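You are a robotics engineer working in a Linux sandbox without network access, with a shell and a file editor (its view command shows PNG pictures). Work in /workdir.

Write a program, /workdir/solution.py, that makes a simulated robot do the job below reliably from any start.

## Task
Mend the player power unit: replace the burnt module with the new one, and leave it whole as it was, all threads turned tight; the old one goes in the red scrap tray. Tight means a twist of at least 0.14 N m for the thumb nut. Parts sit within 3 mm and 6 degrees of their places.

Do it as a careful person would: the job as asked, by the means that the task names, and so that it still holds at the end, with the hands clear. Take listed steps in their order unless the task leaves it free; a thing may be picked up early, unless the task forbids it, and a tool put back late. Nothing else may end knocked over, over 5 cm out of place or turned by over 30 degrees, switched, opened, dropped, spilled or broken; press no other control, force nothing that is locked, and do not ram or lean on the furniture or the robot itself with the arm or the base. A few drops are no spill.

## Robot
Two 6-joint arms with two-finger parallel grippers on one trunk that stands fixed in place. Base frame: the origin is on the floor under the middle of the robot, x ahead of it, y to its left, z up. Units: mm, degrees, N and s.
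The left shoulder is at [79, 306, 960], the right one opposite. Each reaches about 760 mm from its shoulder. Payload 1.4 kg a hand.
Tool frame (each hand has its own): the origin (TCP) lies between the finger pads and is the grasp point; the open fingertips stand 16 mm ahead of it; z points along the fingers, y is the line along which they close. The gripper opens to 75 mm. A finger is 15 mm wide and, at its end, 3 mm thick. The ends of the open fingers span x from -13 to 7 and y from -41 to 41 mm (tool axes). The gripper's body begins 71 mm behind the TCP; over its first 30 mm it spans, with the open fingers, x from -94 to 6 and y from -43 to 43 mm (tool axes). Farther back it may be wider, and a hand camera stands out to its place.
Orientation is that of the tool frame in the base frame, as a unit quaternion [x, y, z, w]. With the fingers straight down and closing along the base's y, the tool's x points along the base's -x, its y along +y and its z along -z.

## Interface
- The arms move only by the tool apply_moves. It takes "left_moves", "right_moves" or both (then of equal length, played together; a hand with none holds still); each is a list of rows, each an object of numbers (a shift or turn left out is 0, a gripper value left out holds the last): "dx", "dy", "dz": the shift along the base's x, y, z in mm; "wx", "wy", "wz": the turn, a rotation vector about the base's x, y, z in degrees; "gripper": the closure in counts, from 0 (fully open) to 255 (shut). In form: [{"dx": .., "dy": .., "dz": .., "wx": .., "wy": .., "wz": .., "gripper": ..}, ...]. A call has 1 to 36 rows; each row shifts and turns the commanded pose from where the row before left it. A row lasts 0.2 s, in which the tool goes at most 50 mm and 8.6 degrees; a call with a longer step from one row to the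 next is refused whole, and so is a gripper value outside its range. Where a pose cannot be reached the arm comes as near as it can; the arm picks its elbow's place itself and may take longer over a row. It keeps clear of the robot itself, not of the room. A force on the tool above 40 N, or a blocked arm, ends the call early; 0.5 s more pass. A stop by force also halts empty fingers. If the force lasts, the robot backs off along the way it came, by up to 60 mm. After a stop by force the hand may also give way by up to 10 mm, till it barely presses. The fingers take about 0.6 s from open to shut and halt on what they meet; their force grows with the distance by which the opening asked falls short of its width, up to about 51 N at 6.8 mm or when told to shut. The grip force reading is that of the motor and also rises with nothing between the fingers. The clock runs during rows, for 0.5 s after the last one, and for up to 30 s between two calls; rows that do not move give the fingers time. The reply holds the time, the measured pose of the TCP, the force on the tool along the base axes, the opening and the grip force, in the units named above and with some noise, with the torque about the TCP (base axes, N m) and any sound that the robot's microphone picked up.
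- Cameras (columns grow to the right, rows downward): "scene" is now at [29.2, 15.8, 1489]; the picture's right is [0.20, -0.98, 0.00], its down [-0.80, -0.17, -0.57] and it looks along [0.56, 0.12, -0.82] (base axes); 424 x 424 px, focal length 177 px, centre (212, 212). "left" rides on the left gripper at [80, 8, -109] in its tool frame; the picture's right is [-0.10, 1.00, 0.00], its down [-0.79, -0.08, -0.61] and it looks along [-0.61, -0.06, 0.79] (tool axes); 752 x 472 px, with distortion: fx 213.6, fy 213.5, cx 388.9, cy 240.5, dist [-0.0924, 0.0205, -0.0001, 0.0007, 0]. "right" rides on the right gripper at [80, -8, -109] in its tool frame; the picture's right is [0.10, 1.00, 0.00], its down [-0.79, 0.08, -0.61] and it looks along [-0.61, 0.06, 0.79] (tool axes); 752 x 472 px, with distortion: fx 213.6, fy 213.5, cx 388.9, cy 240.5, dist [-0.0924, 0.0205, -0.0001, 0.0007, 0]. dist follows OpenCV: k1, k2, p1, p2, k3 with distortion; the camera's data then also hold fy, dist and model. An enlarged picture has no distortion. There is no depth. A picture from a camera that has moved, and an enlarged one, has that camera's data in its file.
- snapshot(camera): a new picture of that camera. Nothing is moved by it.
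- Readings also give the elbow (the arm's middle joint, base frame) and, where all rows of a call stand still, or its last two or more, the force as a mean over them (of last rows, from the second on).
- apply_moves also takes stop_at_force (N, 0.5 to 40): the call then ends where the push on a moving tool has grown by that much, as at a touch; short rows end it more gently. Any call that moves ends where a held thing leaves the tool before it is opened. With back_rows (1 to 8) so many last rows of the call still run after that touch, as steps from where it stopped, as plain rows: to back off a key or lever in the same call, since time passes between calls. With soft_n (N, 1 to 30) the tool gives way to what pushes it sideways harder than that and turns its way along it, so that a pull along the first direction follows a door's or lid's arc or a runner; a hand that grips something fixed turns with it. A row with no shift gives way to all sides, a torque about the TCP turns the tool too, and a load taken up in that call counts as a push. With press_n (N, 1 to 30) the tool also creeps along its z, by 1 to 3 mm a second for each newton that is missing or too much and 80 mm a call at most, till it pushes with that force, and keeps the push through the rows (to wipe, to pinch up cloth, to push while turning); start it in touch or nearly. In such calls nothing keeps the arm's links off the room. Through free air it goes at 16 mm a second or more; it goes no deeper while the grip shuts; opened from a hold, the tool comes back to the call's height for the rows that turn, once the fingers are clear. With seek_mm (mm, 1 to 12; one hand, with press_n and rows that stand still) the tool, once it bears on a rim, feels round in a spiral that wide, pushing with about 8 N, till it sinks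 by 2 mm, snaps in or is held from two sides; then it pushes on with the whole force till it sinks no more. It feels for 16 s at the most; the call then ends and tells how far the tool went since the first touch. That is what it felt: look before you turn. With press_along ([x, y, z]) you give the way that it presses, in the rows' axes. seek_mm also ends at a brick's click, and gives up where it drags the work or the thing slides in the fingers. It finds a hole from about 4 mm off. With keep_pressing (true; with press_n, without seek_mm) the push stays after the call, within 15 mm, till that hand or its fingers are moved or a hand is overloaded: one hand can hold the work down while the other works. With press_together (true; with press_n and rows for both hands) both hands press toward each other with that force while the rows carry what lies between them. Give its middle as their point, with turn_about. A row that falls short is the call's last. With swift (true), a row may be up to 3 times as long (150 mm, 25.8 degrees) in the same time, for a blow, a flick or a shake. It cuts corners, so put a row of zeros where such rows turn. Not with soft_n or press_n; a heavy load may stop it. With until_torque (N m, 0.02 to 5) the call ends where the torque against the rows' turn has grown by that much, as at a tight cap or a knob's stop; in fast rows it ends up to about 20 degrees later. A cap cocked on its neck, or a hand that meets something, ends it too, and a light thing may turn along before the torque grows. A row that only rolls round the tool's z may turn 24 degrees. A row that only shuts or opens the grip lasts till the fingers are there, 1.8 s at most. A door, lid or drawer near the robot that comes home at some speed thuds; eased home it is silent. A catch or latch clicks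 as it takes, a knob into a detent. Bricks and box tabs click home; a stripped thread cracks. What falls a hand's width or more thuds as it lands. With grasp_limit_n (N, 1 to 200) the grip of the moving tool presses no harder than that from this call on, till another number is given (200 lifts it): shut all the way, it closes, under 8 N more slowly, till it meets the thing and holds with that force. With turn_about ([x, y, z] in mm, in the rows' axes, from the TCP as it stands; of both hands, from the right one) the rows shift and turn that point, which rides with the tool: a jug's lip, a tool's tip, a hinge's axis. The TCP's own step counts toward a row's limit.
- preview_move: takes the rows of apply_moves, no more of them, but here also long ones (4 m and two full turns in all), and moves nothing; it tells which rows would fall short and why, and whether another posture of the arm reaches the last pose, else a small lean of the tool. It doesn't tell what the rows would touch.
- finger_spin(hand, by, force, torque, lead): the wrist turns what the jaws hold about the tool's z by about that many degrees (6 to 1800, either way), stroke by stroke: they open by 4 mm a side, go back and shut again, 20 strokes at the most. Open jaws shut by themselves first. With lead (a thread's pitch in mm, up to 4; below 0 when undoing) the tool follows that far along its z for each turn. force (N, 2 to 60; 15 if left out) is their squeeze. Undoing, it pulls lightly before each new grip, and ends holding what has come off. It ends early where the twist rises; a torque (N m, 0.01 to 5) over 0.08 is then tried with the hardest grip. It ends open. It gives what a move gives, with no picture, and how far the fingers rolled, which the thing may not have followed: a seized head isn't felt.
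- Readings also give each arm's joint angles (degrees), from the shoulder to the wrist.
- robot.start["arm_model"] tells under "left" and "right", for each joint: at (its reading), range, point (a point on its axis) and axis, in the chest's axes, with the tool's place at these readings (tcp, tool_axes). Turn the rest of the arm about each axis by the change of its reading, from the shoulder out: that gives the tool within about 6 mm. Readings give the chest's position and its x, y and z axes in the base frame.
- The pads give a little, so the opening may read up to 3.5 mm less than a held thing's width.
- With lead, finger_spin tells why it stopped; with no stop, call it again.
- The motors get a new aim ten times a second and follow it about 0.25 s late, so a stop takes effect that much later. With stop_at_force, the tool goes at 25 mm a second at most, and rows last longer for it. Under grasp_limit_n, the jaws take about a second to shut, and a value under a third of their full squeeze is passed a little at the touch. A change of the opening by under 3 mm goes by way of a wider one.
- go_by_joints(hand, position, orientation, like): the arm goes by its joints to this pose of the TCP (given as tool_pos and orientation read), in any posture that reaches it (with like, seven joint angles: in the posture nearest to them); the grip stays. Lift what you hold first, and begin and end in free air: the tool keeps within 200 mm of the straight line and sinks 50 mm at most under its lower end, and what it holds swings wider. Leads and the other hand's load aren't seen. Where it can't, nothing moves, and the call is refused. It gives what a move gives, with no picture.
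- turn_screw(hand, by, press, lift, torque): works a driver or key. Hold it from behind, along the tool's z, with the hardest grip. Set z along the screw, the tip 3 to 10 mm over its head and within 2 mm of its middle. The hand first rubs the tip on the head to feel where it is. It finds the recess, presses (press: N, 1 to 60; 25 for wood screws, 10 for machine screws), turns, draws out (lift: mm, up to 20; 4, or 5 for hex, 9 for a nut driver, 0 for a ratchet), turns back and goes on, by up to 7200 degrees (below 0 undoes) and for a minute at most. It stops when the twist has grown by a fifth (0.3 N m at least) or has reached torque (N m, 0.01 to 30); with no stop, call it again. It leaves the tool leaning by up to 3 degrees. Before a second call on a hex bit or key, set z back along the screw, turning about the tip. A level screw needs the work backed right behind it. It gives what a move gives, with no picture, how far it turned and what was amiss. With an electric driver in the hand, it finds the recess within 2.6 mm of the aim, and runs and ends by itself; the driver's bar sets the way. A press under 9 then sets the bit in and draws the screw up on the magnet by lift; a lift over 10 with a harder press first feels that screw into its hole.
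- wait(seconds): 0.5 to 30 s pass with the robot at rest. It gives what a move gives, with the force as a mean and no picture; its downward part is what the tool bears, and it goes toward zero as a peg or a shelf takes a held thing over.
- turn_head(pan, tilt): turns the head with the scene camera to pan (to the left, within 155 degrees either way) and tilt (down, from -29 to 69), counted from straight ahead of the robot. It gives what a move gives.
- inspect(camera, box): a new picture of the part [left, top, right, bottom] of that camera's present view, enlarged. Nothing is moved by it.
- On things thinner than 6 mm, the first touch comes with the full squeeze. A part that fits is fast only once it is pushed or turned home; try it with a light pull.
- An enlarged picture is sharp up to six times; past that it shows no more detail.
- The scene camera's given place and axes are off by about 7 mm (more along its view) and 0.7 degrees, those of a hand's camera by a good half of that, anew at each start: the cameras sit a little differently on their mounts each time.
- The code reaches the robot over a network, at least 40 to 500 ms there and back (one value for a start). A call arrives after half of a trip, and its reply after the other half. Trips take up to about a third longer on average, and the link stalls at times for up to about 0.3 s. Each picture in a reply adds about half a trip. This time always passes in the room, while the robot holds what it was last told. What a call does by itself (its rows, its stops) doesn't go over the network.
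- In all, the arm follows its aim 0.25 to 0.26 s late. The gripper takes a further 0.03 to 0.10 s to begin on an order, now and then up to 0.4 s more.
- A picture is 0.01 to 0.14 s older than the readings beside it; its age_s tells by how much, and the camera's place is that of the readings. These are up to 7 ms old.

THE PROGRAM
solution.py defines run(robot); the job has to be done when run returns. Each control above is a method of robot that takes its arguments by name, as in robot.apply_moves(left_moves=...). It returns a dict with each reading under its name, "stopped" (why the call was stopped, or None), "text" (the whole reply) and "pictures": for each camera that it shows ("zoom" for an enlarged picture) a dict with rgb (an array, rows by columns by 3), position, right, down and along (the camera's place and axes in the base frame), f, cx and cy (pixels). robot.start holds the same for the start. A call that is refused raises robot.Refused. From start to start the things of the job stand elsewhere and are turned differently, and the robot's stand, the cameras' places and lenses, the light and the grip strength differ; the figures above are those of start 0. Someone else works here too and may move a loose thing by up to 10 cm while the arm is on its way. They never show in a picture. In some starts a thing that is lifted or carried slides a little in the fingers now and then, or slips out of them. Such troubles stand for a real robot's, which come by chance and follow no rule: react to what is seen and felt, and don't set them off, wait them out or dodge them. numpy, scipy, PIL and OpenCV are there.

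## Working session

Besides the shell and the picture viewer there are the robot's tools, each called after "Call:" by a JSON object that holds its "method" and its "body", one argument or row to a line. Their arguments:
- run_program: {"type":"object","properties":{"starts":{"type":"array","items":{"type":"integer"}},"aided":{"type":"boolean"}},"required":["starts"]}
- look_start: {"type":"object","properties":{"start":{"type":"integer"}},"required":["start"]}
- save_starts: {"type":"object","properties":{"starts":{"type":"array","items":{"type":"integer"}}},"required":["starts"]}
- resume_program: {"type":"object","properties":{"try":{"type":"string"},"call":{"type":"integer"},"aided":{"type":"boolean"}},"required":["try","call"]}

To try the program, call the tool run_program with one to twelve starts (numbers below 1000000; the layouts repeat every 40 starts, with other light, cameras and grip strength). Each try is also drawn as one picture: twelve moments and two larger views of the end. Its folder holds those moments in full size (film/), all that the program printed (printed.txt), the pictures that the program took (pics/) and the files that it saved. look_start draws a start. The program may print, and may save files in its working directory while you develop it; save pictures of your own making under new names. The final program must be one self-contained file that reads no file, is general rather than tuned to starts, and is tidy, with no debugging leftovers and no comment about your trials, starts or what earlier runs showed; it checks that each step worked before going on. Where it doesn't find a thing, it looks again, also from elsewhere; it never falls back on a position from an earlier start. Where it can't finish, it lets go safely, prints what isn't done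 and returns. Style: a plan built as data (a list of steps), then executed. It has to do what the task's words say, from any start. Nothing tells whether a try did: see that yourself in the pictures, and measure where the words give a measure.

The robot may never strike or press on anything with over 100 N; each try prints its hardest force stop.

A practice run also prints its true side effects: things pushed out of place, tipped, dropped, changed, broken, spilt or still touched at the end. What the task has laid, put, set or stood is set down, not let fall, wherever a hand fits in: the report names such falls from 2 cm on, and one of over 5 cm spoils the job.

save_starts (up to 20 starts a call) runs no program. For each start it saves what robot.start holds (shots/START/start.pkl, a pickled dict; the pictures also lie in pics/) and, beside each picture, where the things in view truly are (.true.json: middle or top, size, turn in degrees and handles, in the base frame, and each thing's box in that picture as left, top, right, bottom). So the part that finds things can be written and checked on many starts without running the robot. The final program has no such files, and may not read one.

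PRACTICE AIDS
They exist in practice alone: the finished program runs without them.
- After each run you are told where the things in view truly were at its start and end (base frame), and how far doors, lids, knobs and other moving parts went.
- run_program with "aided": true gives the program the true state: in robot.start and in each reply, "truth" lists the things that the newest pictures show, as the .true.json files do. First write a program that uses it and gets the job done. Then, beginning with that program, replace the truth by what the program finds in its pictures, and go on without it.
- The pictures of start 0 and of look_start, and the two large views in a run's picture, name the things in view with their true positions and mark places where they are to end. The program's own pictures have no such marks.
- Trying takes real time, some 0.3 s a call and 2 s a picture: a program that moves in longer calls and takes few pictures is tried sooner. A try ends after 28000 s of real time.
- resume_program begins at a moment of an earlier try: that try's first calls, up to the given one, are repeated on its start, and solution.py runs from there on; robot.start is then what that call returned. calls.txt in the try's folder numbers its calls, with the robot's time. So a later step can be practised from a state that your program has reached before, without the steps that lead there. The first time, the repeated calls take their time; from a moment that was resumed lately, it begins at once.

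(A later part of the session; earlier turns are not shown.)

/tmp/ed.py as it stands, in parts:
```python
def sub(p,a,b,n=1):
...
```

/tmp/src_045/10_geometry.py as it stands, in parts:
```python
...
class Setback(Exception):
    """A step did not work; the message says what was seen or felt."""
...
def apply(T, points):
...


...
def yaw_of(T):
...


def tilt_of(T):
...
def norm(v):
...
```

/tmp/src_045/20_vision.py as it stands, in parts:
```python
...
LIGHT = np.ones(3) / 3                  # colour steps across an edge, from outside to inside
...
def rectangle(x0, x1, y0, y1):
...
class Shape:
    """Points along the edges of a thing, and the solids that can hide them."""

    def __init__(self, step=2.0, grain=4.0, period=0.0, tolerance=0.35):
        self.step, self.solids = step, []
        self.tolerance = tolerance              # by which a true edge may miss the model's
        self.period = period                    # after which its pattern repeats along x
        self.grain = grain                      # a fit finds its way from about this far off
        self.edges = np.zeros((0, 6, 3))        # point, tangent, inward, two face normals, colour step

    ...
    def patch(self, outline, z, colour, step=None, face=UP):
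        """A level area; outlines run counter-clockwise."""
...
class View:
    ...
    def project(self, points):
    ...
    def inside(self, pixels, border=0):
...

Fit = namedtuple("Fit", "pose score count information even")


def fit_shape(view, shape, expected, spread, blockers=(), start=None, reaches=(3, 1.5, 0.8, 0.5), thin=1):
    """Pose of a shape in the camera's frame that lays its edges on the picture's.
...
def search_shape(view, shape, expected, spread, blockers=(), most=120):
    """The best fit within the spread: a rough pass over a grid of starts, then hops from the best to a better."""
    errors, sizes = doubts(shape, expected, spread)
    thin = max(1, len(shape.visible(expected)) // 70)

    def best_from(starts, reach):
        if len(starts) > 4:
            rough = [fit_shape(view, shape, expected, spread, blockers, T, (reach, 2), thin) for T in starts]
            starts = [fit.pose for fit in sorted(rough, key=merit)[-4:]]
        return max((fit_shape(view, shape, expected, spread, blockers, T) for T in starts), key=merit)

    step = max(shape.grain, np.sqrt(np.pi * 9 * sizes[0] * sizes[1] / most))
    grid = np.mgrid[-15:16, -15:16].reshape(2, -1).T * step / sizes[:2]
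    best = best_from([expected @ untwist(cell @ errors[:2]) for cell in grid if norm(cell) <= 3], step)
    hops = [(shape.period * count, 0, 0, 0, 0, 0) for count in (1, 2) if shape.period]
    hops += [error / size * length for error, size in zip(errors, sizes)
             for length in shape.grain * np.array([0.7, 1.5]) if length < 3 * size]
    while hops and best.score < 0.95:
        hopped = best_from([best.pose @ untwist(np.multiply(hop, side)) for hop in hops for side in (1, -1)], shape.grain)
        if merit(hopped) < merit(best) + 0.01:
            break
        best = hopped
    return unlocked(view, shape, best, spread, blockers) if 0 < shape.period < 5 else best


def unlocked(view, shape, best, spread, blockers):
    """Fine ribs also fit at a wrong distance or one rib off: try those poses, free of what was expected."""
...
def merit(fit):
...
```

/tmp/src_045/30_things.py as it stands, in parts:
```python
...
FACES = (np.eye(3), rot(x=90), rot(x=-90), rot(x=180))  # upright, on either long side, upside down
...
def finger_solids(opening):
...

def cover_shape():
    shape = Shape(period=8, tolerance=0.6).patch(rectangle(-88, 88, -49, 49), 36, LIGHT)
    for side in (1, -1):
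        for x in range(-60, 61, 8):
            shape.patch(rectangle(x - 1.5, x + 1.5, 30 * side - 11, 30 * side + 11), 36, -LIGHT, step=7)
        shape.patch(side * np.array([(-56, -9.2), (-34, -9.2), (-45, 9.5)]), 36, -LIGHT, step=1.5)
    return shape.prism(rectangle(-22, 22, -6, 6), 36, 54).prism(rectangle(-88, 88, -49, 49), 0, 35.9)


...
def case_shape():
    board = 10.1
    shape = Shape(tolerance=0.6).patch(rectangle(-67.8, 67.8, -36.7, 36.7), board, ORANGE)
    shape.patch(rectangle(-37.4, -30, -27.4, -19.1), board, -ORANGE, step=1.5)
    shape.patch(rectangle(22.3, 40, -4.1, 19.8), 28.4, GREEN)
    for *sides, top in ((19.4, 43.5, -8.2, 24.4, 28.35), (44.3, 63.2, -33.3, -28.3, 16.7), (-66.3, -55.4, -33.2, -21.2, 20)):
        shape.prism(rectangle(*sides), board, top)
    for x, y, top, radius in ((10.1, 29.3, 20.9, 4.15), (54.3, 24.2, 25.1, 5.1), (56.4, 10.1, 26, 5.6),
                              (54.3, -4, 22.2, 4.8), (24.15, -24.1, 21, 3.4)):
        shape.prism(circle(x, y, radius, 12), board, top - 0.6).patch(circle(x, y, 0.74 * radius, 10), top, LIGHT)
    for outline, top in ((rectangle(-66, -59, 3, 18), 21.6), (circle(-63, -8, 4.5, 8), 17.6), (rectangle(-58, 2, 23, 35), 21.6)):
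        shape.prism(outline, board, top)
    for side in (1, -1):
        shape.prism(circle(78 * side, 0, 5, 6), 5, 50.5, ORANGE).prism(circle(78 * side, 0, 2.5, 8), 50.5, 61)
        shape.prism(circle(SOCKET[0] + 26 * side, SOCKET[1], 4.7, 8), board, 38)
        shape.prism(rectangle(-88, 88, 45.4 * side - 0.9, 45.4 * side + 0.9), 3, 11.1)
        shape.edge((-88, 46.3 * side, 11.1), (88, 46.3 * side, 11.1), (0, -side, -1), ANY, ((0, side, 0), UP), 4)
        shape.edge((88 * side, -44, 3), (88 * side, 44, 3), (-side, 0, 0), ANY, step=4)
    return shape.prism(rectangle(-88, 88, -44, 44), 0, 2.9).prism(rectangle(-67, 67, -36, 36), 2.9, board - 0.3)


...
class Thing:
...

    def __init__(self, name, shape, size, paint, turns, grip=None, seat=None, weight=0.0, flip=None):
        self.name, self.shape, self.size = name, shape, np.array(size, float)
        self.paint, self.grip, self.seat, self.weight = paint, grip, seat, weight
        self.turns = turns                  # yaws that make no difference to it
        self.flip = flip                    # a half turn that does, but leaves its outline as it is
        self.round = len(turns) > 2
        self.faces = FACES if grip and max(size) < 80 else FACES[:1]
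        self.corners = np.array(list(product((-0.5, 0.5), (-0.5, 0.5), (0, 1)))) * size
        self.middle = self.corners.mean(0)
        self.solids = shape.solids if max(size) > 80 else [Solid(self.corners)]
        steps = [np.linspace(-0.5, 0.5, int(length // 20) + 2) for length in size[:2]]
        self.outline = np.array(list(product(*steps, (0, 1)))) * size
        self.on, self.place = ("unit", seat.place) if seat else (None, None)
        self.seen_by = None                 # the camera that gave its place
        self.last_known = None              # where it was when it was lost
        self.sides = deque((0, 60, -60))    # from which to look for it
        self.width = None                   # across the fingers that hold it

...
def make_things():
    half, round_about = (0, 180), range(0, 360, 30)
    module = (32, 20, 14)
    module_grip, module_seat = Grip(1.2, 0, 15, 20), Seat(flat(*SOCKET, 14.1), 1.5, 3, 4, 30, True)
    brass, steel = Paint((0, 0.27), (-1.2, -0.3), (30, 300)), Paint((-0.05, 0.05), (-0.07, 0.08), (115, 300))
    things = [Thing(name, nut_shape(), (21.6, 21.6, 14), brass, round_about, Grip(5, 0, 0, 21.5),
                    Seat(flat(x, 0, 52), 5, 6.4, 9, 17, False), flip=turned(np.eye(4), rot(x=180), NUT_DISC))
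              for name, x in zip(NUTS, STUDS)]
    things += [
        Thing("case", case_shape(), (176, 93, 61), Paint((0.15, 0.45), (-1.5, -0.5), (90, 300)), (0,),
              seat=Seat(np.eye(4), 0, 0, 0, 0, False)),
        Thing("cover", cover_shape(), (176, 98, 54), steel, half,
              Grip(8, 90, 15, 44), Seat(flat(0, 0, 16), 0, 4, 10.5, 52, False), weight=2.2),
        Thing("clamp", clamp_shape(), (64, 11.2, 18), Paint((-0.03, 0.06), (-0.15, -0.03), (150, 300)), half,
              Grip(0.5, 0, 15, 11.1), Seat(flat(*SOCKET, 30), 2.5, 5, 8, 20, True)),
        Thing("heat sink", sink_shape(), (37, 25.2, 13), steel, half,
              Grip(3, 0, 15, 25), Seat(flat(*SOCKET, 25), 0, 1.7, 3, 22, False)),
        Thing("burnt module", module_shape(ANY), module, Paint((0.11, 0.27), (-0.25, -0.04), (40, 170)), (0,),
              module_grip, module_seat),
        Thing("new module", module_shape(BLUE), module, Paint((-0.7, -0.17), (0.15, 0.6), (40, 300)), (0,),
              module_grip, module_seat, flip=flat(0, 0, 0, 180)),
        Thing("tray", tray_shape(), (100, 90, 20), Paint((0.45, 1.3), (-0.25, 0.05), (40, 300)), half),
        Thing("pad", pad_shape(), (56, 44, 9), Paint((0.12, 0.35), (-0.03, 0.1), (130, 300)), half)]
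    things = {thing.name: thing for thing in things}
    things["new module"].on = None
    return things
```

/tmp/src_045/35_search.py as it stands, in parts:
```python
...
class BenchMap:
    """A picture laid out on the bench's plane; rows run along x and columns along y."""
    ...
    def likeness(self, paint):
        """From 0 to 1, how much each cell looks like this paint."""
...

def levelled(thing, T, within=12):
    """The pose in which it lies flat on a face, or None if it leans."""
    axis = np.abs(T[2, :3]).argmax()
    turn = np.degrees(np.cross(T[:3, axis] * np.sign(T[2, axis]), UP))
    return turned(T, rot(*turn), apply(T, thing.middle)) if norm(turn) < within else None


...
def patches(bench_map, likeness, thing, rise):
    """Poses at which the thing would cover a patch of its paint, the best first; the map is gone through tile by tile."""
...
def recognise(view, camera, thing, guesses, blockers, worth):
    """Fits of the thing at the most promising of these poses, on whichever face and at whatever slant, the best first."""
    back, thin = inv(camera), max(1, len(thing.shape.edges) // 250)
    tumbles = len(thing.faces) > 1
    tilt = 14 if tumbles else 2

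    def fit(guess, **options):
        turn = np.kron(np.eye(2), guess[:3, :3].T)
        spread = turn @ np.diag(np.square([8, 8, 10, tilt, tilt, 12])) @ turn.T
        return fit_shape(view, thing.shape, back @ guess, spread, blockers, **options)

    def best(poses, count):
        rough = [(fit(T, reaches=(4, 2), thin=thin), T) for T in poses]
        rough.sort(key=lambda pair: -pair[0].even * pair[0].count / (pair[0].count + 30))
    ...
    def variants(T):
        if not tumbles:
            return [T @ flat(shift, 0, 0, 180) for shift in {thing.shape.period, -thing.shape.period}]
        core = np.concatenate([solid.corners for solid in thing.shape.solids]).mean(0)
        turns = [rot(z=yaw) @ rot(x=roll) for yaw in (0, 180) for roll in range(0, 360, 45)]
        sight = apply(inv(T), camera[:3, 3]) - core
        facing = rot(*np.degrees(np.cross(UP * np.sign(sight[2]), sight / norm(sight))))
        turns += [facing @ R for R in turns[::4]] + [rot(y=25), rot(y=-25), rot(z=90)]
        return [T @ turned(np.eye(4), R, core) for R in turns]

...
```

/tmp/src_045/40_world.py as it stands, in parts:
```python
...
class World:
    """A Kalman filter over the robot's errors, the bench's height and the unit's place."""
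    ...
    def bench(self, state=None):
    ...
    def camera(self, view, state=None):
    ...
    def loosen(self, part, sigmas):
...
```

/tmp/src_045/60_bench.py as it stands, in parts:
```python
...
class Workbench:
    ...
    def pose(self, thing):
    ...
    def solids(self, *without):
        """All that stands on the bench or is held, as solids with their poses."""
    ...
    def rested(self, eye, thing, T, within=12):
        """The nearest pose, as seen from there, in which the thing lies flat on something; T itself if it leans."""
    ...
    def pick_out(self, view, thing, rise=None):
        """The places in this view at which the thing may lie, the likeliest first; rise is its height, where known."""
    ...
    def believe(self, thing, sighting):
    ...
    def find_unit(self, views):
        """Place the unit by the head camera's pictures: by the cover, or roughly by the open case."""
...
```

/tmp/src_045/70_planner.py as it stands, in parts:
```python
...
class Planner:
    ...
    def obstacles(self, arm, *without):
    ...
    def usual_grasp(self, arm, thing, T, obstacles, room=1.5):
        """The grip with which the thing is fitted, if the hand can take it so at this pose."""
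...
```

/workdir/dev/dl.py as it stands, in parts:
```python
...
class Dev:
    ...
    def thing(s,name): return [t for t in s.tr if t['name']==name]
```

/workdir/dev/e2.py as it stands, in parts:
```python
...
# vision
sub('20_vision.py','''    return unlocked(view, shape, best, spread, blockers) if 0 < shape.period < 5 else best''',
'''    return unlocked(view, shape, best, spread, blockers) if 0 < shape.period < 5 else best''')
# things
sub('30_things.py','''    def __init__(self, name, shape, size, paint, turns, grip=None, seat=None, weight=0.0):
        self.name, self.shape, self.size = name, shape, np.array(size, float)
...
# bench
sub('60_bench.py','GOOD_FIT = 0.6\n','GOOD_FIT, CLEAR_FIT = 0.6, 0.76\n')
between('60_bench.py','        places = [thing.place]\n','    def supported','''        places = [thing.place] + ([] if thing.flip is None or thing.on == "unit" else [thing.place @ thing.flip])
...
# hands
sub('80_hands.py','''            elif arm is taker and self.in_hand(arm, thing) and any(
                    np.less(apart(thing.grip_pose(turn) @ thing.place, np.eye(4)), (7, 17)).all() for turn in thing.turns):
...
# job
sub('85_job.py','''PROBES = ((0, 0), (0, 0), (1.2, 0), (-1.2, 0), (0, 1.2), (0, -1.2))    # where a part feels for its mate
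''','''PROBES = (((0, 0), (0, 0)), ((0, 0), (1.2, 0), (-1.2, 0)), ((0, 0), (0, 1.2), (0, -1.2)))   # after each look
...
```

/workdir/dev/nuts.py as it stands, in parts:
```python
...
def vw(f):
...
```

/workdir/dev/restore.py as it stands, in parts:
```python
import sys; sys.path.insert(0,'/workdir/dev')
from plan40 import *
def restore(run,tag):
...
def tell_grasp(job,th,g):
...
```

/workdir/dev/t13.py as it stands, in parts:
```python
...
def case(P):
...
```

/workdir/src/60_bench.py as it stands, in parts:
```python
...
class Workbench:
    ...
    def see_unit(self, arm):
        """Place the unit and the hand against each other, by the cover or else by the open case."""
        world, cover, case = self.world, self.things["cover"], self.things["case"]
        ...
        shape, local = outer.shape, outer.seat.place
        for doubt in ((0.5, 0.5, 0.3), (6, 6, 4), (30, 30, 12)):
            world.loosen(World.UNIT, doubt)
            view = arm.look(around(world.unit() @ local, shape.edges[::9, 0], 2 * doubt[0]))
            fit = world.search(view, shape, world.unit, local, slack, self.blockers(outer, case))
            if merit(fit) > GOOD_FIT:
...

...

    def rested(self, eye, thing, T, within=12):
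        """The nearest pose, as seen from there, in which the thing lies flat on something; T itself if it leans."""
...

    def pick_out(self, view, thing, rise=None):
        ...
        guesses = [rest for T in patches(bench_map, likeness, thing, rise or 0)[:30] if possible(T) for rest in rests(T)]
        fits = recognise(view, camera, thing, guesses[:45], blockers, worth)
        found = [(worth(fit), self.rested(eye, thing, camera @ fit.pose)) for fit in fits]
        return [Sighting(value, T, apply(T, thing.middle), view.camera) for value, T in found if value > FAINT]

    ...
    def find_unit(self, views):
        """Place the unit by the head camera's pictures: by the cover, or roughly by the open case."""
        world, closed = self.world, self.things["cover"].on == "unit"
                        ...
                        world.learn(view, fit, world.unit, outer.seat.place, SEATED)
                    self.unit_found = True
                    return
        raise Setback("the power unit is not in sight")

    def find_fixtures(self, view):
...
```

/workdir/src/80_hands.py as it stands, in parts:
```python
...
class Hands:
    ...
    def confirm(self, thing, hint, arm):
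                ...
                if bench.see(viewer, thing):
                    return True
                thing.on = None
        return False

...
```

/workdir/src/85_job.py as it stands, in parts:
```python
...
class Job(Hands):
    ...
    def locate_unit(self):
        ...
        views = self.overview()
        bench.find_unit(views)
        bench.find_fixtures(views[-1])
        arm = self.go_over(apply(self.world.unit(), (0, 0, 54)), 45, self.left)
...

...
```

```bash
cd /workdir; R=runs/046_start63; python3 mont.py v.png 2 0 1 $R/v050_find_cover.jpg $R/v051_find_cover.jpg $R/v053_find_cover.jpg $R/v055_find_cover.jpg; cat src/70_planner.py
```

```text
# ---------------------------------------------------------------- choosing ways, grips and places

class Obstacles:
    """Convex solids with their poses, and balls (x, y, z, radius)."""

    def __init__(self, solids, balls=((0, 0, -1e3, 0),)):
        most = max(len(solid.planes) for solid, _ in solids)
        self.planes = np.stack([np.resize(solid.planes @ inv(T), (most, 4)) for solid, T in solids])
        self.balls = np.array(balls, float)

    def clearance(self, body):
        to_solids = (self.planes[..., :3] @ body[:, :3].T + self.planes[..., 3:]).max(1).min(0)
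        to_balls = (distance.cdist(self.balls[:, :3], body[:, :3]) - self.balls[:, 3:]).min(0)
        return (np.minimum(to_solids, to_balls) - body[:, 3]).min()


def outline_at(thing, T):
    return np.c_[apply(T, thing.outline), np.zeros(len(thing.outline))]


def lean_of(T):
    """How far the fingers lean ahead, about the line along which they close."""
    return np.degrees(np.arctan2(-T[2, 0], -T[2, 2]))


def hand_yaw(T):
    return np.degrees(np.arctan2(-T[0, 1], T[1, 1]))


def holding_pose(arm, unit):
    """Closed fingertips on the transformer, the hand low and on its side, out of the other's way."""
    point = apply(unit, TRANSFORMER)
    return downward(*point, arm.heading(point), 62) @ flat(0, 0, -16, -90)


def stances(thing, T):
    """The poses that are the same as T to a round thing and have its x axis level."""
    if not thing.round:
        return [T]
    turns = range(0, 180, 30) if abs(T[2, 2]) > 0.95 else [np.degrees(np.arctan2(-T[2, 0], T[2, 1]))]
    return [T @ flat(0, 0, 0, turn) for turn in turns]


def pinch_point(thing, T):
    """Where to take a thing that lies in any way: near the top of its middle part, but a nut by its widest."""
    if thing.round:
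        point = apply(T, NUT_DISC)
        return point + UP * max(0, NUT_DISC[2] + lowest(thing, T) - point[2])
    core = 1.3 * thing.middle
    above = apply(T, core) + 100 * UP
    share = min(solid.crossing(apply(inv(T), above), core[None], 0)[0] for solid in thing.shape.solids)
    return above - UP * (100 * share + thing.grip.depth)


def setting_cost(grip):
    """How awkward it is to set a thing down from this grip, and how far from upright it then lies."""
    costs = [np.inf]
    for face in FACES:
        tool = pose(R=face) @ grip
        strain = max(lean_of(tool) - 40, -25 - lean_of(tool), 0)
        if strain <= 25 and abs(tool[2, 1]) < 0.5:
            costs.append(3 * strain + 1.45 * tilt_of(face))
    return min(costs)


def square_grips(thing, T):
    """Grips square to the thing's sides: their cost, the thing's stance, the tool's pose and the axis that they span."""
    point = pinch_point(thing, T)
    for stance, axis, side in product(stances(thing, T), (1, 0), (1, -1)):
        across = side * stance[:3, axis]
        if abs(across[2]) < 0.6 and thing.size[axis] < 66:
            back = np.cross(UP, across) / norm(np.cross(UP, across))
            for lean in range(-30, 46, 5):
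                tool = pose(point, np.c_[back, across, np.cross(back, across)] @ rot(y=-lean)) @ PINCH
                cost = abs(lean - 12) + 4 * (axis == 0) + setting_cost(inv(stance) @ tool)
                if cost < np.inf:
                    yield cost, stance, tool, axis


def both_ways(*values):
    return [0] + [value * side for value in values for side in (1, -1)]


DETOURS = ((0, 0), (50, 0), (0, 60), (50, 60), (0, 120), (100, 120))    # toward the base, and to the left
Grasp = namedtuple("Grasp", "arm grip width held")      # grip: tool in the thing's frame; held: thing in the tool's


class Planner:
    ROOM = 22.0                         # kept round the hand on its way
    SPARE = 14.0                        # by which the fingers open wider than a thing
    HOVER = 32.0

    def __init__(self, bench):
        self.bench, self.world = bench, bench.world

    def obstacles(self, arm, *without):
        other = next(other for other in self.bench.arms.values() if other is not arm)
        solids = self.bench.solids(self.bench.held_by(arm), *without) + [(self.bench.top, self.world.bench())]
        return Obstacles(solids + self.bench.clutter(), other.body(other.tool(), other.opening()))

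    def route(self, arm, goal, opening):
        """Poses on the lowest way to the goal that leaves room, or else on the one that leaves most."""
        start, held, obstacles = arm.tool(), self.bench.held_by(arm), self.obstacles(arm)

        def room(T):
            body = arm.body(T, opening)
            return obstacles.clearance(np.r_[body, outline_at(held, T @ held.place)] if held else body)
        ends = [(T[:3, 3], room(T)) for T in (start, goal)]

        def lack(A, B):
            """By how much the room on a leg falls short; near the ends less is asked."""
            poses = arm.sweep(A, B, step=14, turn=9)
            if min(map(arm.margin, poses)) < min(0, arm.margin(start)) - 2:
                return np.inf
            rooms = np.array([room(T) for T in poses])
            wanted = [min(self.ROOM, *(gap + 0.2 * norm(T[:3, 3] - at) - 3 for at, gap in ends)) for T in poses]
            return max(0, max(wanted - rooms)) if rooms.min() > min(0, ends[0][1], ends[1][1]) - 3 else np.inf

        def gates(T, rise):
            level = min(max(start[2, 3], goal[2, 3]), T[2, 3] + 100) + rise
            poses = [arm.raised(shifted(T, dy=aside), level, inward) for inward, aside in DETOURS]
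            return sorted(((lack(T, gate), gate) for gate in poses), key=lambda option: option[0])[:4]

        def ways():
            for rise in (0, 20, 45, 80, 130):
                for (first, A), (last, B) in product(gates(start, rise), gates(goal, rise)):
                    if max(first, last) < best[0]:
                        yield max(first, lack(A, B), last), [start, A, B, goal]
        best = np.inf, None
        for way in ways():
            best = min(best, way, key=lambda option: option[0])
            if best[0] < 1:
                break
        if best[1] is None:
            raise Setback(f"no clear way for the {arm.name} arm")
        legs = [(A, B) for A, B in zip(best[1], best[1][1:]) if max(apart(A, B)) > 0.5]
        return [T for A, B in legs for T in arm.sweep(A, B) + [B]][:-1] or [goal]

    def fits(self, arm, T, opening, obstacles, room=1.5):
        """Whether the hand can stand at this pose and come to it from above; unless it is tight, with a view of its tips."""
        sight = np.linspace(self.world.mounts[arm.name][:3, 3], inv(PINCH)[:3, 3], 10)[:-1 if room > 0 else 1]
        return arm.margin(T) > 3 and all(
            obstacles.clearance(np.r_[arm.body(shifted(T, dz=dz), opening), np.c_[apply(T, sight), np.zeros(len(sight))]]) > room
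            for dz in (0, 12, self.HOVER))

    def viewpoint(self, arm, point, radius, side=0):
        """A pose from which the hand's camera, turned about by side, sees most of the disc round a point, or None."""
        obstacles, heading, held = self.obstacles(arm), arm.heading(point), self.bench.held_by(arm)
        disc = point + np.r_[np.c_[circle(0, 0, radius, 10), np.zeros(10)], [(0, 0, 0)] * 3]
        standing = [(solid, inv(T)) for solid, T in self.bench.solids(held)]
        riding = [(solid, np.eye(4)) for solid in finger_solids(round(arm.opening()) if held else 50)]
        riding += [(solid, held.place) for solid in held.solids] if held else []

        def hidden(T):
            camera = T @ self.world.mounts[arm.name]
            seen = apply(inv(camera), disc)
            shown = (np.abs(seen[:, :2]) < seen[:, 2:] * (1.3, 0.9)).all(1)
            for solid, back in standing + [(solid, inv(T @ place)) for solid, place in riding]:
                shown &= solid.crossing(apply(back, camera[:3, 3]), apply(back, disc), 0) > 1
            return 1 - shown.mean()
        options = [(back + 2 * lean + abs(turn - side) + height, back, lean, turn, height) for back, lean, turn, height
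                   in product(range(0, 200, 25), range(0, 41, 10), both_ways(30, 60), (90, 130, 180))]
        best = 620, None
        for cost, back, lean, turn, height in sorted(options):
            T = downward(*(point + rot(z=heading) @ (-back, 0, height)), heading + turn, lean)
            if cost < best[0] and self.fits(arm, T, 50, obstacles, 1.5 * self.ROOM):
                best = min(best, (cost + 600 * hidden(T), T), key=lambda option: option[0])
        return best[1]

    def usual_grasp(self, arm, thing, T, obstacles, room=1.5):
        """The grip with which the thing is fitted, if the hand can take it so at this pose."""
        if tilt_of(T) > 10:
            return None
        as_before, *others = (thing.grip_pose(turn) for turn in thing.turns)
        others.sort(key=lambda grip: abs(wrap(hand_yaw(T @ grip) - arm.heading(T[:3, 3]))))
        for grip in (as_before, *others):
            if self.fits(arm, T @ grip, thing.grip.width + self.SPARE, obstacles, room):
                return Grasp(arm, grip, thing.grip.width, inv(grip))
        return None

    def grasps(self, thing):
        """Grips from which the thing can be set down upright, or else nearer to that, the plainest first."""
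        T, options = self.bench.pose(thing), []
        point = pinch_point(thing, T)
        for plain, stance, true, axis in square_grips(thing, T):
            ahead = np.cross(true[:3, 1], UP)
            for skew, tilt, lift in product(both_ways(10, 20, 28), both_ways(6, 12), (0, 2, 4)):
                width = thing.size[axis]
                aside, up = width / 2 * np.abs(np.sin(np.radians([skew, tilt])))
                if aside < 6 and up + lift < 5.5:
                    cost = plain + (1.2 * abs(skew) + 1.6 * abs(tilt)) * (width / thing.size[1]) ** 2 + 6 * lift
                    options.append((cost, stance, true, rot(z=skew) @ rot(*(tilt * ahead)), lift, width))
        obstacles = {arm: self.obstacles(arm, thing) for arm in self.bench.arms.values()}
        options.sort(key=lambda option: option[0])
        for room, (_, stance, true, R, lift, width) in product((1.5, -1), options):
            tool = shifted(turned(true, R, point), dz=lift)
            for arm in obstacles:
                if self.fits(arm, tool, min(width + self.SPARE, 75), obstacles[arm], room):
                    yield Grasp(arm, inv(T) @ tool, width, inv(shifted(true, dz=lift)) @ stance)

    def free_cells(self, near):
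        """Points of the strip along the bench's edge, the nearest first."""
        right = -150 if self.bench.leaflet is None else self.bench.leaflet[1, 3] + 60
        cells = np.mgrid[self.bench.edge + 30:self.bench.edge + FREE_DEPTH:18, right:640:18].reshape(2, -1).T
        return cells[np.argsort(np.linalg.norm(cells - near, axis=1))]

    def spots(self, arm, thing, rest, cells, room, most_turn=100, tray=None):
        """Ways to set the held thing down, as its pose at rest and the tool's; from a small slant it rights itself."""
        held, width = thing.place, thing.width
        obstacles, others = self.obstacles(arm, thing), Obstacles(self.bench.solids(thing))
        z, edge = (self.world.bench() if tray is None else tray @ flat(0, 0, TRAY_FLOOR))[2, 3], self.bench.edge
        plain = pose(R=rest) @ inv(held)
        tips = [tip for tip in both_ways(10, 20) if -33 < lean_of(plain) + tip < 50 and abs(plain[2, 1]) < 0.35]
        cells = [(x, y) for x, y in cells if others.clearance(np.array([(x, y, z + 8, 0)])) > 6]
        for tip, (x, y) in product(tips, cells):
            for turn in both_ways(*range(20, most_turn + 1, 20)):
                R = rot(z=arm.heading((x, y)) + turn - hand_yaw(plain))
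                tool = lying_at(thing, x, y, z, R @ rot(*(-tip * plain[:3, 1])) @ rest) @ inv(held)
                if arm.margin(tool) < 4:
                    continue
                T = lying_at(thing, x, y, z, R @ rest)
                outline = outline_at(thing, shifted(T, dz=0 if tray is None else room + 3))
                on_strip = edge + 18 < outline[:, 0].min() and outline[:, 0].max() < edge + FREE_DEPTH + 10
                if ((on_strip or tray is not None) and others.clearance(outline) >= room
                        and self.fits(arm, tool, width + self.SPARE, obstacles)):
                    yield T, tool

    def parking(self, arm, thing, taker, near):
        """The tool's pose that stands the thing where the taker's usual grip can get it, or None."""
        obstacles = Obstacles(self.bench.solids(thing) + [(self.bench.top, self.world.bench())])
        cells = [cell for cell in self.free_cells(near) if norm(cell - taker.linkage.base[:2]) < 540]
        return next((tool for room in (24, 12) for T, tool in self.spots(arm, thing, np.eye(3), cells, room)
                     if all(self.usual_grasp(taker, thing, T @ flat(dx, 0, 0, yaw), obstacles, 2.5)
                            for dx, yaw in ((0, 0), (5, 8), (-5, -8)))), None)

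    def halfway(self, arm, thing, taker):
        """The tool's pose that lays the thing near the taker: upright, or else so that the next grip can right it."""
        cells = self.free_cells(taker.linkage.base[:2] + (380, 0))
        obstacles = Obstacles(self.bench.solids(thing) + self.bench.clutter() + [(self.bench.top, self.world.bench())])

        def can_be_righted(T):
            grips = [(tool, thing.size[axis]) for cost, _, tool, axis in square_grips(thing, T) if cost < 1.45 * tilt_of(T)]
            return any(one.margin(tool) > 8 and self.fits(one, shifted(tool, dz=2), min(width + self.SPARE, 75), obstacles)
                       for tool, width in grips for one in self.bench.arms.values())
        for choosy, rest, (room, turn) in product((True, False), FACES, ((55, 0), (55, 100), (35, 100), (16, 100))):
            for T, tool in islice(self.spots(arm, thing, rest, cells, room, turn), 150):
                if tilt_of(T) < 10 or not choosy or can_be_righted(T):
                    return tool
        return None

    def tray_spot(self, arm, thing):
        """The tool's pose that lays the held thing on the tray's floor, or None."""
        tray = self.bench.pose(self.bench.things["tray"])
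        cells = apply(tray, sorted(product(both_ways(8, 16), both_ways(8, 16), [0]), key=norm))[:, :2]
        return next((tool for rest in FACES for _, tool in self.spots(arm, thing, rest, cells, 6, tray=tray)), None)

    def slide(self, goal):
        """Poses through which the closed unit can be slid to the goal without touching anything, or None."""
        start, cover, arm = self.world.unit(), self.bench.things["cover"], self.bench.arms["left"]
        parts = self.bench.unit_parts()
        others, obstacles = Obstacles(self.bench.solids(*parts)), self.obstacles(arm, *parts)

        def room(T):
            return others.clearance(outline_at(cover, T))
        wanted = min(14, room(start) - 2, max(room(goal) - 2, 0))
        for via in (blend(start, goal, 0.5), pose(goal[:3, 3], start[:3, :3]), pose(start[:3, 3], goal[:3, :3]),
                    shifted(start, dy=50), shifted(goal, dy=50), shifted(blend(start, goal, 0.5), dy=90)):
            way = [blend(A, B, share) for A, B in ((start, via), (via, goal)) for share in np.linspace(0, 1, 9)]
            if all(room(T) > wanted and apply(T, cover.corners)[:, 0].min() > self.bench.edge - 25
                   and self.fits(arm, T @ cover.seat.place @ self.knob_grip(start, goal), 44, obstacles) for T in way):
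                return [via, goal]
        return None

    def way_home(self, home):
        """A way for the unit to where it stood, or as near to it as there is room."""
        offsets = sorted(product(both_ways(12, 24), repeat=2), key=norm)
        way = next(filter(None, (self.slide(shifted(home, *offset)) for offset in offsets)), None)
        if way is None:
            raise Setback("there is no clear way back for the power unit")
        return way

    def knob_grip(self, *units):
        """The grip on the cover's knob with the least lean that reaches the unit at all these poses."""
        cover, arm = self.bench.things["cover"], self.bench.arms["left"]
        grips = [cover.grip_pose(lean=lean) for lean in (15, 20, 25, 30, 35)]
        return next((grip for grip in grips if all(arm.margin(T @ cover.seat.place @ grip) > 6 for T in units)), grips[-1])

    def working_place(self):
        """A way for the unit to a place where the left hand stands upright over both nuts and the right can hold it."""
        unit, (left, right), things = self.world.unit(), self.bench.arms.values(), self.bench.things
        others = Obstacles(self.bench.solids(*self.bench.unit_parts()))
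        x = np.clip(min(unit[0, 3], 440), self.bench.edge + 65, None)
        options = sorted(product(both_ways(15, 30), both_ways(15, 30, 45, 60, 80, 100), both_ways(10, 20)),
                         key=lambda change: norm(change * np.array([1.5, 1, 2])))
        for room, (dx, dy, turn) in product((30, 14, 4), options):
            T = flat(x + dx, 225 + dy, unit[2, 3], turn - 95)
            nuts = [apply(T, (stud, 0, 70)) for stud in STUDS]
            if (self.bench.edge + 55 < T[0, 3] < self.bench.edge + FREE_DEPTH - 50
                    and all(left.margin(downward(*nut, left.heading(nut) + yaw)) > 3 for nut in nuts for yaw in (-100, 0, 100))
                    and right.margin(holding_pose(right, T)) > 3 and others.clearance(outline_at(things["cover"], T)) > room
                    and others.clearance(right.body(holding_pose(right, T), 0)) > 6):
                way = self.slide(T)
                if way:
                    return way
        raise Setback("there is no room to work on the power unit")
```

View /workdir/v.png

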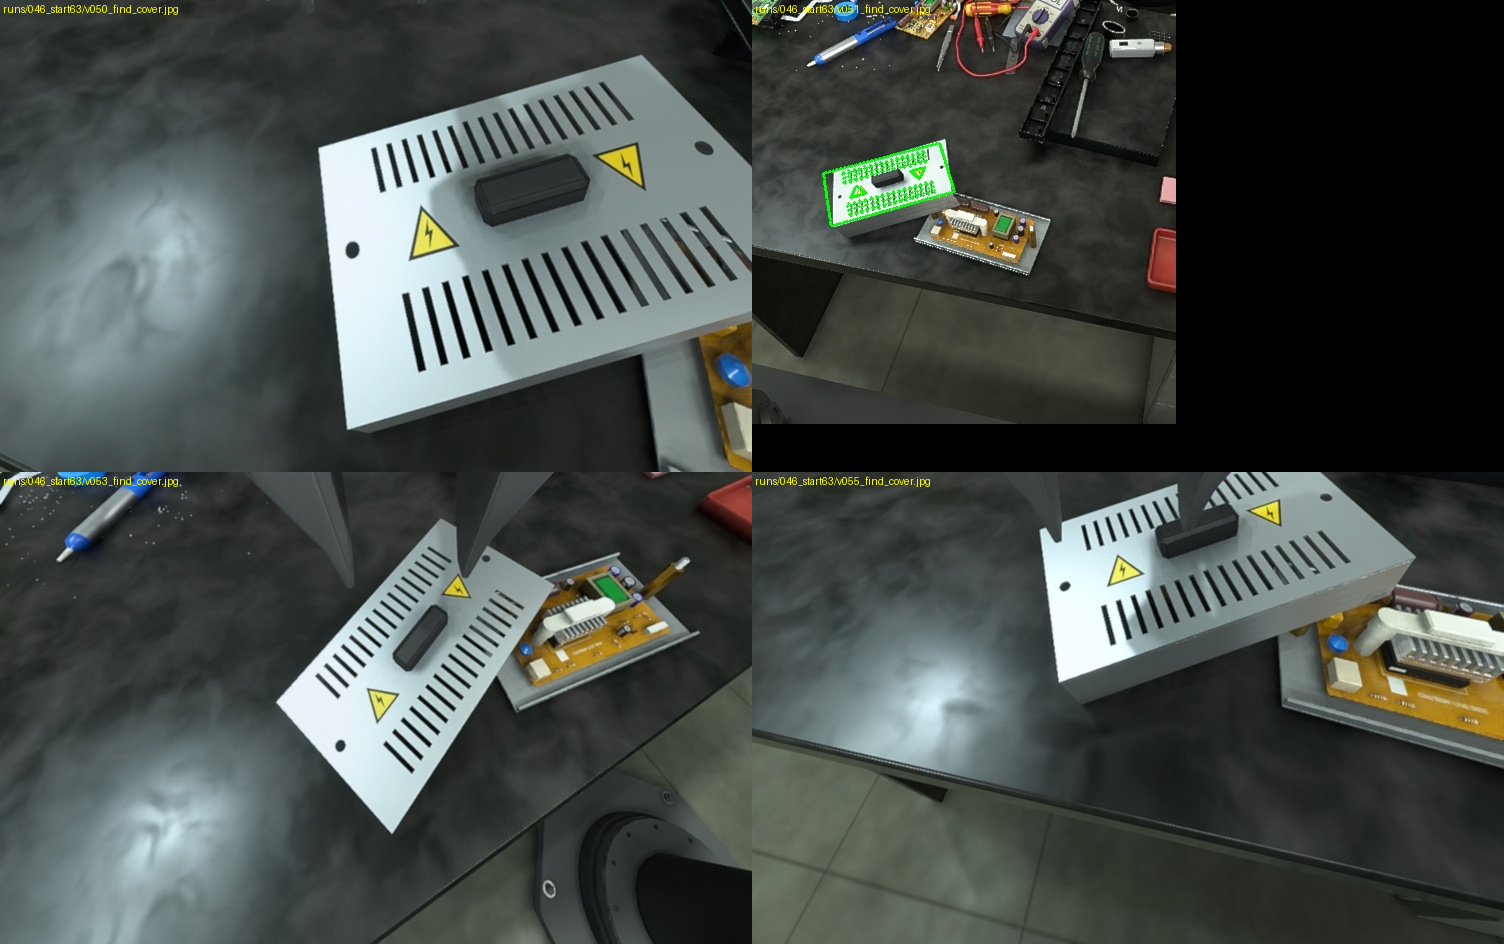

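```bash
cd /workdir; cat dev/findset.py; cat > /tmp/t3.py <<'E'
import sys; sys.path.insert(0,'/workdir/dev')
from restore import *
from nuts import vw
R='046_start63'; job=restore(R,'_fail'); w=job.world; b=job.bench; cov=job.things['cover']; cov.on=None
sh=cov.shape
coarse=Shape(4,tolerance=1).patch(rectangle(-88,88,-49,49),36,LIGHT)
for side in(1,-1): coarse.patch(side*np.array([(-56,-9.2),(-34,-9.2),(-45,9.5)]),36,-LIGHT,step=2)
coarse.solids=sh.solids
fs=sorted(glob.glob(f'/workdir/runs/{R}/v*find_cover.pkl'))[1:26]
for f in fs:
    v,d=vw(f); C=d['C']; u=v.project(apply(inv(C),np.array([459,361,795.])))
    if not v.inside(u): continue
    bm=BenchMap(v,C,w.bench()[2,3],3.5); like=bm.likeness(cov.paint); G=patches(bm,like,cov,0)[:4]
    out=[]; t0=time.time()
    for T in G:
        if norm(T[:2,3]-(459,361))>90: continue
        E=inv(C)@T; sp=np.diag(np.square([20,20,20,10,10,12.]))
        a=fit_shape(v,coarse,E,sp,reaches=(24,16,12,8,6,4,2)); a2=fit_shape(v,sh,a.pose,sp)
        P=C@a2.pose; out.append('g%s y%.0f -> c%.2f f%.2f %s y%.0f t%.0f'%(T[:2,3].round(),yaw_of(T),merit(a),merit(a2),apply(P,cov.middle).round(),yaw_of(P),tilt_of(P)))
    print(f[-20:-15],v.camera[0],'%.1fs'%(time.time()-t0),*out,sep=' | ')
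E
python3 /tmp/t3.py
```

```text
"""offline test of pick_out on saved views"""
import sys; sys.path.insert(0,'/workdir/dev')
from nuts import *
import core
from plan40 import Fake, place
KEY={'leftnut':'thumb nut','rightnut':'thumb nut','cover':'vented cover','clamp':'heat sink clamp','heatsink':'heat sink','burntmodule':'burnt module','newmodule':'new module','tray':'scrap tray','pad':'parts pad'}
_jobs={}
def setup(f):
    v,d=vw(f); run=os.path.dirname(f)
    if run not in _jobs: _jobs.clear(); _jobs[run]=Job(Fake(load(run+'/start.pkl')))
    job=_jobs[run]; b=job.bench; w=job.world; tr=d['truth'] or []
    w.state[World.UNIT]=*d['U'][:2,3],yaw_of(d['U']); w.state[World.BENCH]=d['U'][2,3]; w.camera=lambda view,state=None:d['C']
    first=int(os.path.basename(f)[1:4])<=2 and 'cover' in f
    b.unit_found=not first; b.edge=200 if first else 310
    cov=[t for t in tr if t['name']=='vented cover']; closed=bool(cov) and cov[0]['centre'][2]>788
    for t in b.things.values():
        if t.name=='case' or (closed and t.name=='cover'): t.on,t.place='unit',t.seat.place
        else: t.on=None
    for t in tr:
        th={'scrap tray':'tray','parts pad':'pad','vented cover':'cover'}.get(t['name'])
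        if th and not b.things[th].on and not first and int(os.path.basename(f)[1:4])>8:
            b.put(b.things[th],'bench',flat(*t['centre'][:2],d['U'][2,3],t['yaw']))
    def blockers(*wo):
        s=b.solids(*wo)
        if v.camera!='scene': s+=[(x,v.given@inv(w.mounts[v.camera])) for x in finger_solids(50)]
        return s
    b.blockers=blockers
    return job,v,d,first
def test(f,nm=None,show=None):
    job,v,d,first=setup(f); b=job.bench; nm=nm or f.split('_')[-1][:-4]; th={k.replace(' ',''):t for k,t in b.things.items()}[nm]
    t0=time.time(); b.dbg=None; S=b.pick_out(v,th,16 if first and nm=='cover' else None); dt=time.time()-t0; T=S[0].pose if S else None
    C=d['C']; tr=[t for t in d['truth'] or [] if t['name']==KEY[nm]]
    vis=[t for t in tr if v.inside(v.project(apply(inv(C),np.array(t['centre']))),15) and t['centre'][2]>745]
    cov=[t for t in d['truth'] or [] if t['name']=='vented cover']
    if cov and cov[0]['centre'][2]>788 and nm in('clamp','heatsink','burntmodule'): vis=[]
    if T is None: res='miss' if vis else 'none'; err=None
    else:
        m=apply(T,th.middle); e=[(norm(np.cross(np.array(t['centre'])-C[:3,3],m-C[:3,3]))/norm(m-C[:3,3]),t) for t in tr]
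        err,t=min(e,key=lambda x:x[0]) if e else (99,None); res='ok' if err<(22 if v.camera=='scene' or nm in('tray','cover') else 16) else 'FALSE'
        if res=='ok' and abs(tilt_of(T)-t['tilt'])>30: res='tilt'
    msg='%-20s %-11s %s %-5s %.1fs'%(f[14:].split('_find')[0].split('_new')[0],nm,v.camera[0],res,dt)
    if T is not None: msg+=' worth %.2f %s tilt %.0f'%(S[0].worth,apply(T,th.middle).round(0),tilt_of(T))+' next %s'%([(round(float(x.worth),2),*x.pose[:2,3].astype(int).tolist()) for x in S[1:3]],)
    if res in('miss','tilt'): msg+=' true %s'%[(t['centre'],t['tilt']) for t in vis]
    if show is not None:
        im=draw(v,[] if T is None else [(th.shape,inv(C)@T)],sc=1); cv2.putText(im,f[-34:-4]+' '+nm+' '+res,(4,16),0,.55,(0,255,255),1); show.append(im)
    return res,msg
if __name__=='__main__':
    import collections; n=collections.Counter()
    files=sorted(glob.glob('/workdir/runs/'+sys.argv[1]))
    for f in files:
        res,msg=test(f,sys.argv[2] if len(sys.argv)>2 else None); n[res]+=1
        if res!='none' and not(res=='ok' and 'tray' in f and ('worth 0.9' in msg or 'worth 0.8' in msg)): print(msg,flush=True)
    print(n)
/v050 | l | 0.1s | g[477. 360.] y118 -> c0.95 f0.98 [469. 361. 796.] y114 t11 | g[499. 310.] y3 -> c0.22 f0.09 [496. 306. 768.] y3 t5
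/v051 | s | 0.3s | g[484. 371.] y123 -> c0.95 f0.98 [468. 360. 797.] y113 t12 | g[477. 304.] y39 -> c0.39 f0.28 [475. 312. 774.] y36 t3 | g[531. 355.] y28 -> c0.44 f0.35 [519. 344. 787.] y25 t11
/v053 | l | 0.1s | g[471. 363.] y113 -> c0.92 f0.92 [468. 363. 799.] y114 t11
/v055 | l | 0.2s | g[481. 276.] y10 -> c0.40 f0.23 [478. 266. 765.] y10 t10 | g[444. 348.] y113 -> c0.36 f0.15 [440. 350. 783.] y114 t5
/v056 | l | 0.0s
/v060 | l | 0.3s | g[482. 361.] y116 -> c0.90 f0.89 [467. 361. 798.] y114 t12 | g[447. 310.] y75 -> c0.34 f0.17 [447. 307. 778.] y82 t13 | g[529. 370.] y18 -> c0.34 f0.21 [508. 366. 776.] y23 t15
/v062 | l | 0.0s
/v075 | l | 0.2s | g[410. 421.] y139 -> c0.18 f0.08 [409. 412. 763.] y139 t12 | g[449. 332.] y93 -> c0.32 f0.14 [456. 345. 778.] y93 t8 | g[382. 403.] y129 -> c0.31 f0.14 [391. 400. 772.] y138 t4
/v076 | s | 0.2s | g[484. 371.] y121 -> c0.95 f0.98 [466. 360. 798.] y114 t12 | g[481. 304.] y41 -> c0.38 f0.28 [475. 314. 772.] y36 t3 | g[531. 355.] y28 -> c0.44 f0.35 [518. 345. 788.] y25 t11
/v078 | l | 0.1s | g[474. 364.] y121 -> c0.65 f0.77 [468. 362. 800.] y114 t10
/v079 | l | 0.2s | g[435. 361.] y129 -> c0.19 f0.11 [443. 365. 776.] y133 t4 | g[473. 318.] y105 -> c0.41 f0.25 [476. 320. 783.] y108 t2 | g[385. 352.] y113 -> c0.28 f0.11 [390. 345. 784.] y123 t5 | g[385. 333.] y116 -> c0.24 f0.11 [384. 322. 790.] y115 t13
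/v082 | l | 0.1s | g[467. 326.] y77 -> c0.23 f0.11 [465. 326. 782.] y71 t8
/v083 | l | 0.1s | g[452. 317.] y21 -> c0.47 f0.26 [458. 306. 788.] y28 t10 | g[387. 317.] y113 -> c0.33 f0.17 [388. 317. 775.] y113 t11
```

```bash
cd /workdir; cat > /tmp/e.py <<'E'
import sys; sys.path.insert(0,'dev')
from ed import *
V,T,S,B,P,H,J='20_vision.py','30_things.py','35_search.py','60_bench.py','70_planner.py','80_hands.py','85_job.py'
sub(V,'''period=0.0, tolerance=0.35):
        self.step, self.solids = step, []
''','''period=0.0, tolerance=0.35, big=False):
        self.step, self.solids = step, []
        self.big = big                          # a picture alone fixes all of its pose
''')
sub(V,'''    return unlocked(view, shape, best, spread, blockers) if 0 < shape.period < 5 else best

''','''    if shape.big:
        return freed(view, shape, best, blockers)
    return unlocked(view, shape, best, spread, blockers) if shape.period else best


def freed(view, shape, best, blockers):
    """The fit made again, free of what was expected, for as long as that betters it."""
    while True:
        free = fit_shape(view, shape, best.pose, LOOSE, blockers)
        if merit(free) < merit(best) + 0.03:
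            return best
        best = free

''')
sub(V,'''Fit = namedtuple("Fit", "pose score count information even")
''','''Fit = namedtuple("Fit", "pose score count information even")
LOOSE = np.diag([20.0] * 3 + [10.0] * 3) ** 2           # a spread that hardly holds a fit back
''')
sub(T,'''def cover_shape():
    shape = Shape(period=8, tolerance=0.6).patch(rectangle(-88, 88, -49, 49), 36, LIGHT)
    for side in (1, -1):
        for x in range(-60, 61, 8):''','''def cover_shape(slots=range(-60, 61, 8)):
    shape = Shape(period=8, tolerance=0.6, big=True).patch(rectangle(-88, 88, -49, 49), 36, LIGHT)
    for side in (1, -1):
        for x in slots:''')
sub(T,"shape = Shape(tolerance=0.6).patch(rectangle(-67.8","shape = Shape(tolerance=0.6, big=True).patch(rectangle(-67.8")
sub(T,"weight=0.0, flip=None):","weight=0.0, flip=None, sketch=None):")
sub(T,'''        self.round = len(turns) > 2
        self.faces = FACES if grip and max(size) < 80 else FACES[:1]
''','''        self.sketch = sketch                # its shape without the fine pattern, to be fitted from far off
        self.round, self.tumbles = len(turns) > 2, bool(grip) and max(size) < 80
        self.faces = FACES if self.tumbles else FACES[:1]
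        self.slant = 4 if sketch else 12    # seen to lean by less, it is taken to lie flat
''')
sub(T,"52, False), weight=2.2),","52, False), weight=2.2, sketch=cover_shape(())),")
sub(S,"def levelled(thing, T, within=12):","def levelled(thing, T, within=None):")
sub(S,"if norm(turn) < within else None","if norm(turn) < (within or thing.slant) else None")
sub(S,'''    tumbles = len(thing.faces) > 1
    tilt = 14 if tumbles else 2
''','''    tilt = 14 if thing.tumbles else 2
''')
sub(S,"        if not tumbles:","        if not thing.tumbles:")
sub(B,"def rested(self, eye, thing, T, within=12):","def rested(self, eye, thing, T, within=None):")
sub(B,'''        fits = recognise(view, camera, thing, guesses[:45], blockers, worth)
''','''        if thing.sketch and rise is None:
            guesses[:0] = [camera @ fit_shape(view, thing.sketch, inv(camera) @ T, LOOSE, blockers,
                                              reaches=(24, 16, 12, 8, 6, 4, 2)).pose for T in guesses[:18]]
        fits = recognise(view, camera, thing, guesses[:45], blockers, worth)
''')
sub(B,'''        for doubt in ((0.5, 0.5, 0.3), (6, 6, 4), (30, 30, 12)):
            world.loosen(World.UNIT, doubt)
''','''        for *doubt, joints in ((0.5, 0.5, 0.3, 0), (6, 6, 4, 0.7), (30, 30, 12, 1.5)):
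            world.loosen(World.UNIT, doubt)
            world.loosen(World.JOINTS[arm.name], joints)
''')
sub(B,'''        """Place the unit by the head camera's pictures: by the cover, or roughly by the open case."""''',
'''        """Whether the head camera's pictures place the unit: by the cover, or roughly by the open case."""''')
sub(B,'''                    self.unit_found = True
                    return
        raise Setback("the power unit is not in sight")
''','''                    return True
        return False
''')
sub(J,'''        bench.find_unit(views)
''','''        if not bench.find_unit(views) and self.home is None:
            raise Setback("the power unit is not in sight")
        bench.unit_found = True
''')
sub(P,"        if tilt_of(T) > 10:\n            return None\n        as_before","        if tilt_of(T) > (10 if thing.tumbles else 30):\n            return None\n        as_before")
E
python3 /tmp/e.py; cat > /tmp/t4.py <<'E'
import sys; sys.path.insert(0,'/workdir/dev')
from restore import *
from nuts import vw
R='046_start63'; job=restore(R,'_fail'); w=job.world; b=job.bench; cov=job.things['cover']; cov.on=None
fs=sorted(glob.glob(f'/workdir/runs/{R}/v*find_cover.pkl'))[1:32]; last=None
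for f in fs:
    v,d=vw(f); C=d['C']; w.camera=lambda view,state=None:C
    b.blockers=lambda *wo: b.solids(*wo)+([(x,v.given@inv(w.mounts[v.camera])) for x in finger_solids(50)] if v.camera!='scene' else [])
    t0=time.time(); S=b.pick_out(v,cov)
    print(f[-19:-15],v.camera[0],bool(v.inside(v.project(apply(inv(C),np.array([459,361,795.]))))),['%.2f %s y%.0f t%.0f'%(x.worth,x.middle.round(0),yaw_of(x.pose),tilt_of(x.pose)) for x in S],'%.1fs'%(time.time()-t0))
    if S and S[0].worth>.8 and v.camera=='left': last=S[0]
b.believe(cov,last); g=job.planner.usual_grasp(job.left,cov,b.pose(cov),job.planner.obstacles(job.left,cov)); print(g and tell_grasp(job,cov,g))
E
python3 /tmp/t4.py; python3 /tmp/t2.py | cut -c1-100
```

```text
v050 l True ['0.80 [469. 361. 796.] y114 t11'] 3.3s
v051 s True ['0.95 [468. 360. 796.] y114 t12'] 7.4s
v053 l True ['0.75 [468. 363. 799.] y114 t11'] 3.9s
v054 s False [] 6.1s
v055 l True [] 3.8s
v056 l True [] 1.6s
v057 l False [] 0.0s
v058 l False [] 0.0s
v060 l True ['0.72 [467. 361. 798.] y114 t12'] 3.2s
v062 l True [] 0.0s
v064 l False ['0.31 [440. 222. 757.] y84 t9'] 1.1s
v066 l False [] 0.0s
v069 r False [] 6.4s
v071 r False [] 3.4s
v074 r False [] 4.5s
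v075 l True [] 4.5s
v076 s True ['0.95 [467. 361. 797.] y114 t12'] 5.8s
v077 s False [] 5.5s
v078 l True ['0.72 [468. 362. 800.] y114 t11'] 1.2s
v079 l True [] 5.8s
v080 l False [] 0.0s
v081 l False [] 0.0s
v082 l True [] 2.9s
v083 l True [] 6.0s
v086 l False [] 3.4s
v088 l False [] 0.7s
v091 r False [] 3.1s
v093 r False [] 0.0s
v096 r False [] 3.6s
v097 l True ['0.73 [466. 366. 803.] y115 t11'] 4.1s
v098 l True [] 2.4s
left w44 lean 16 yaw 15 side -11 skew 0 pinch z 64.3 margin 32
mount [-0.78 -2.71 -6.6   0.    0.07  0.15]
v055 0.76 [  5.43  11.14 -35.82  -4.9   -3.42  -0.2 ] free 0.76 [  5.45  11.13 -35.8   -4.93  -3.43 
   resid [ 0.57 -0.11  0.35 -0.72 -0.38 -0.05] joints [ 2.43 -4.48  4.77 -5.02  2.49 -1.28] mount [-
v056 0.87 [-6.56  0.46  7.22 -0.83 -0.41 -0.07] free 0.86 [-6.56  0.46  7.23 -0.83 -0.4  -0.07] sig 
   resid [ 0.16  0.04 -0.13 -0.2  -0.25 -0.03] joints [ 1.93 -2.97  5.58 -7.85  1.64 -2.23] mount [-
v067 0.85 [ 2.78  0.32 -3.61 -0.17 -0.4  -0.06] free 0.85 [ 2.7   0.33 -3.71 -0.01 -0.37 -0.05] sig 
   resid [-0.07  0.02 -0.07  0.1   0.02  0.  ] joints [ 1.93 -3.01  5.27 -7.91  1.33 -2.27] mount [-
v068 0.88 [-2.64 -0.5   3.3   0.14  0.3   0.06] free 0.84 [-2.55 -0.47  3.24 -0.1   0.21  0.03] sig 
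   resid [ 0.05  0.   -0.01 -0.17 -0.06 -0.  ] joints [ 1.72 -2.64  5.31 -8.06  1.11 -2.46] mount [-
```

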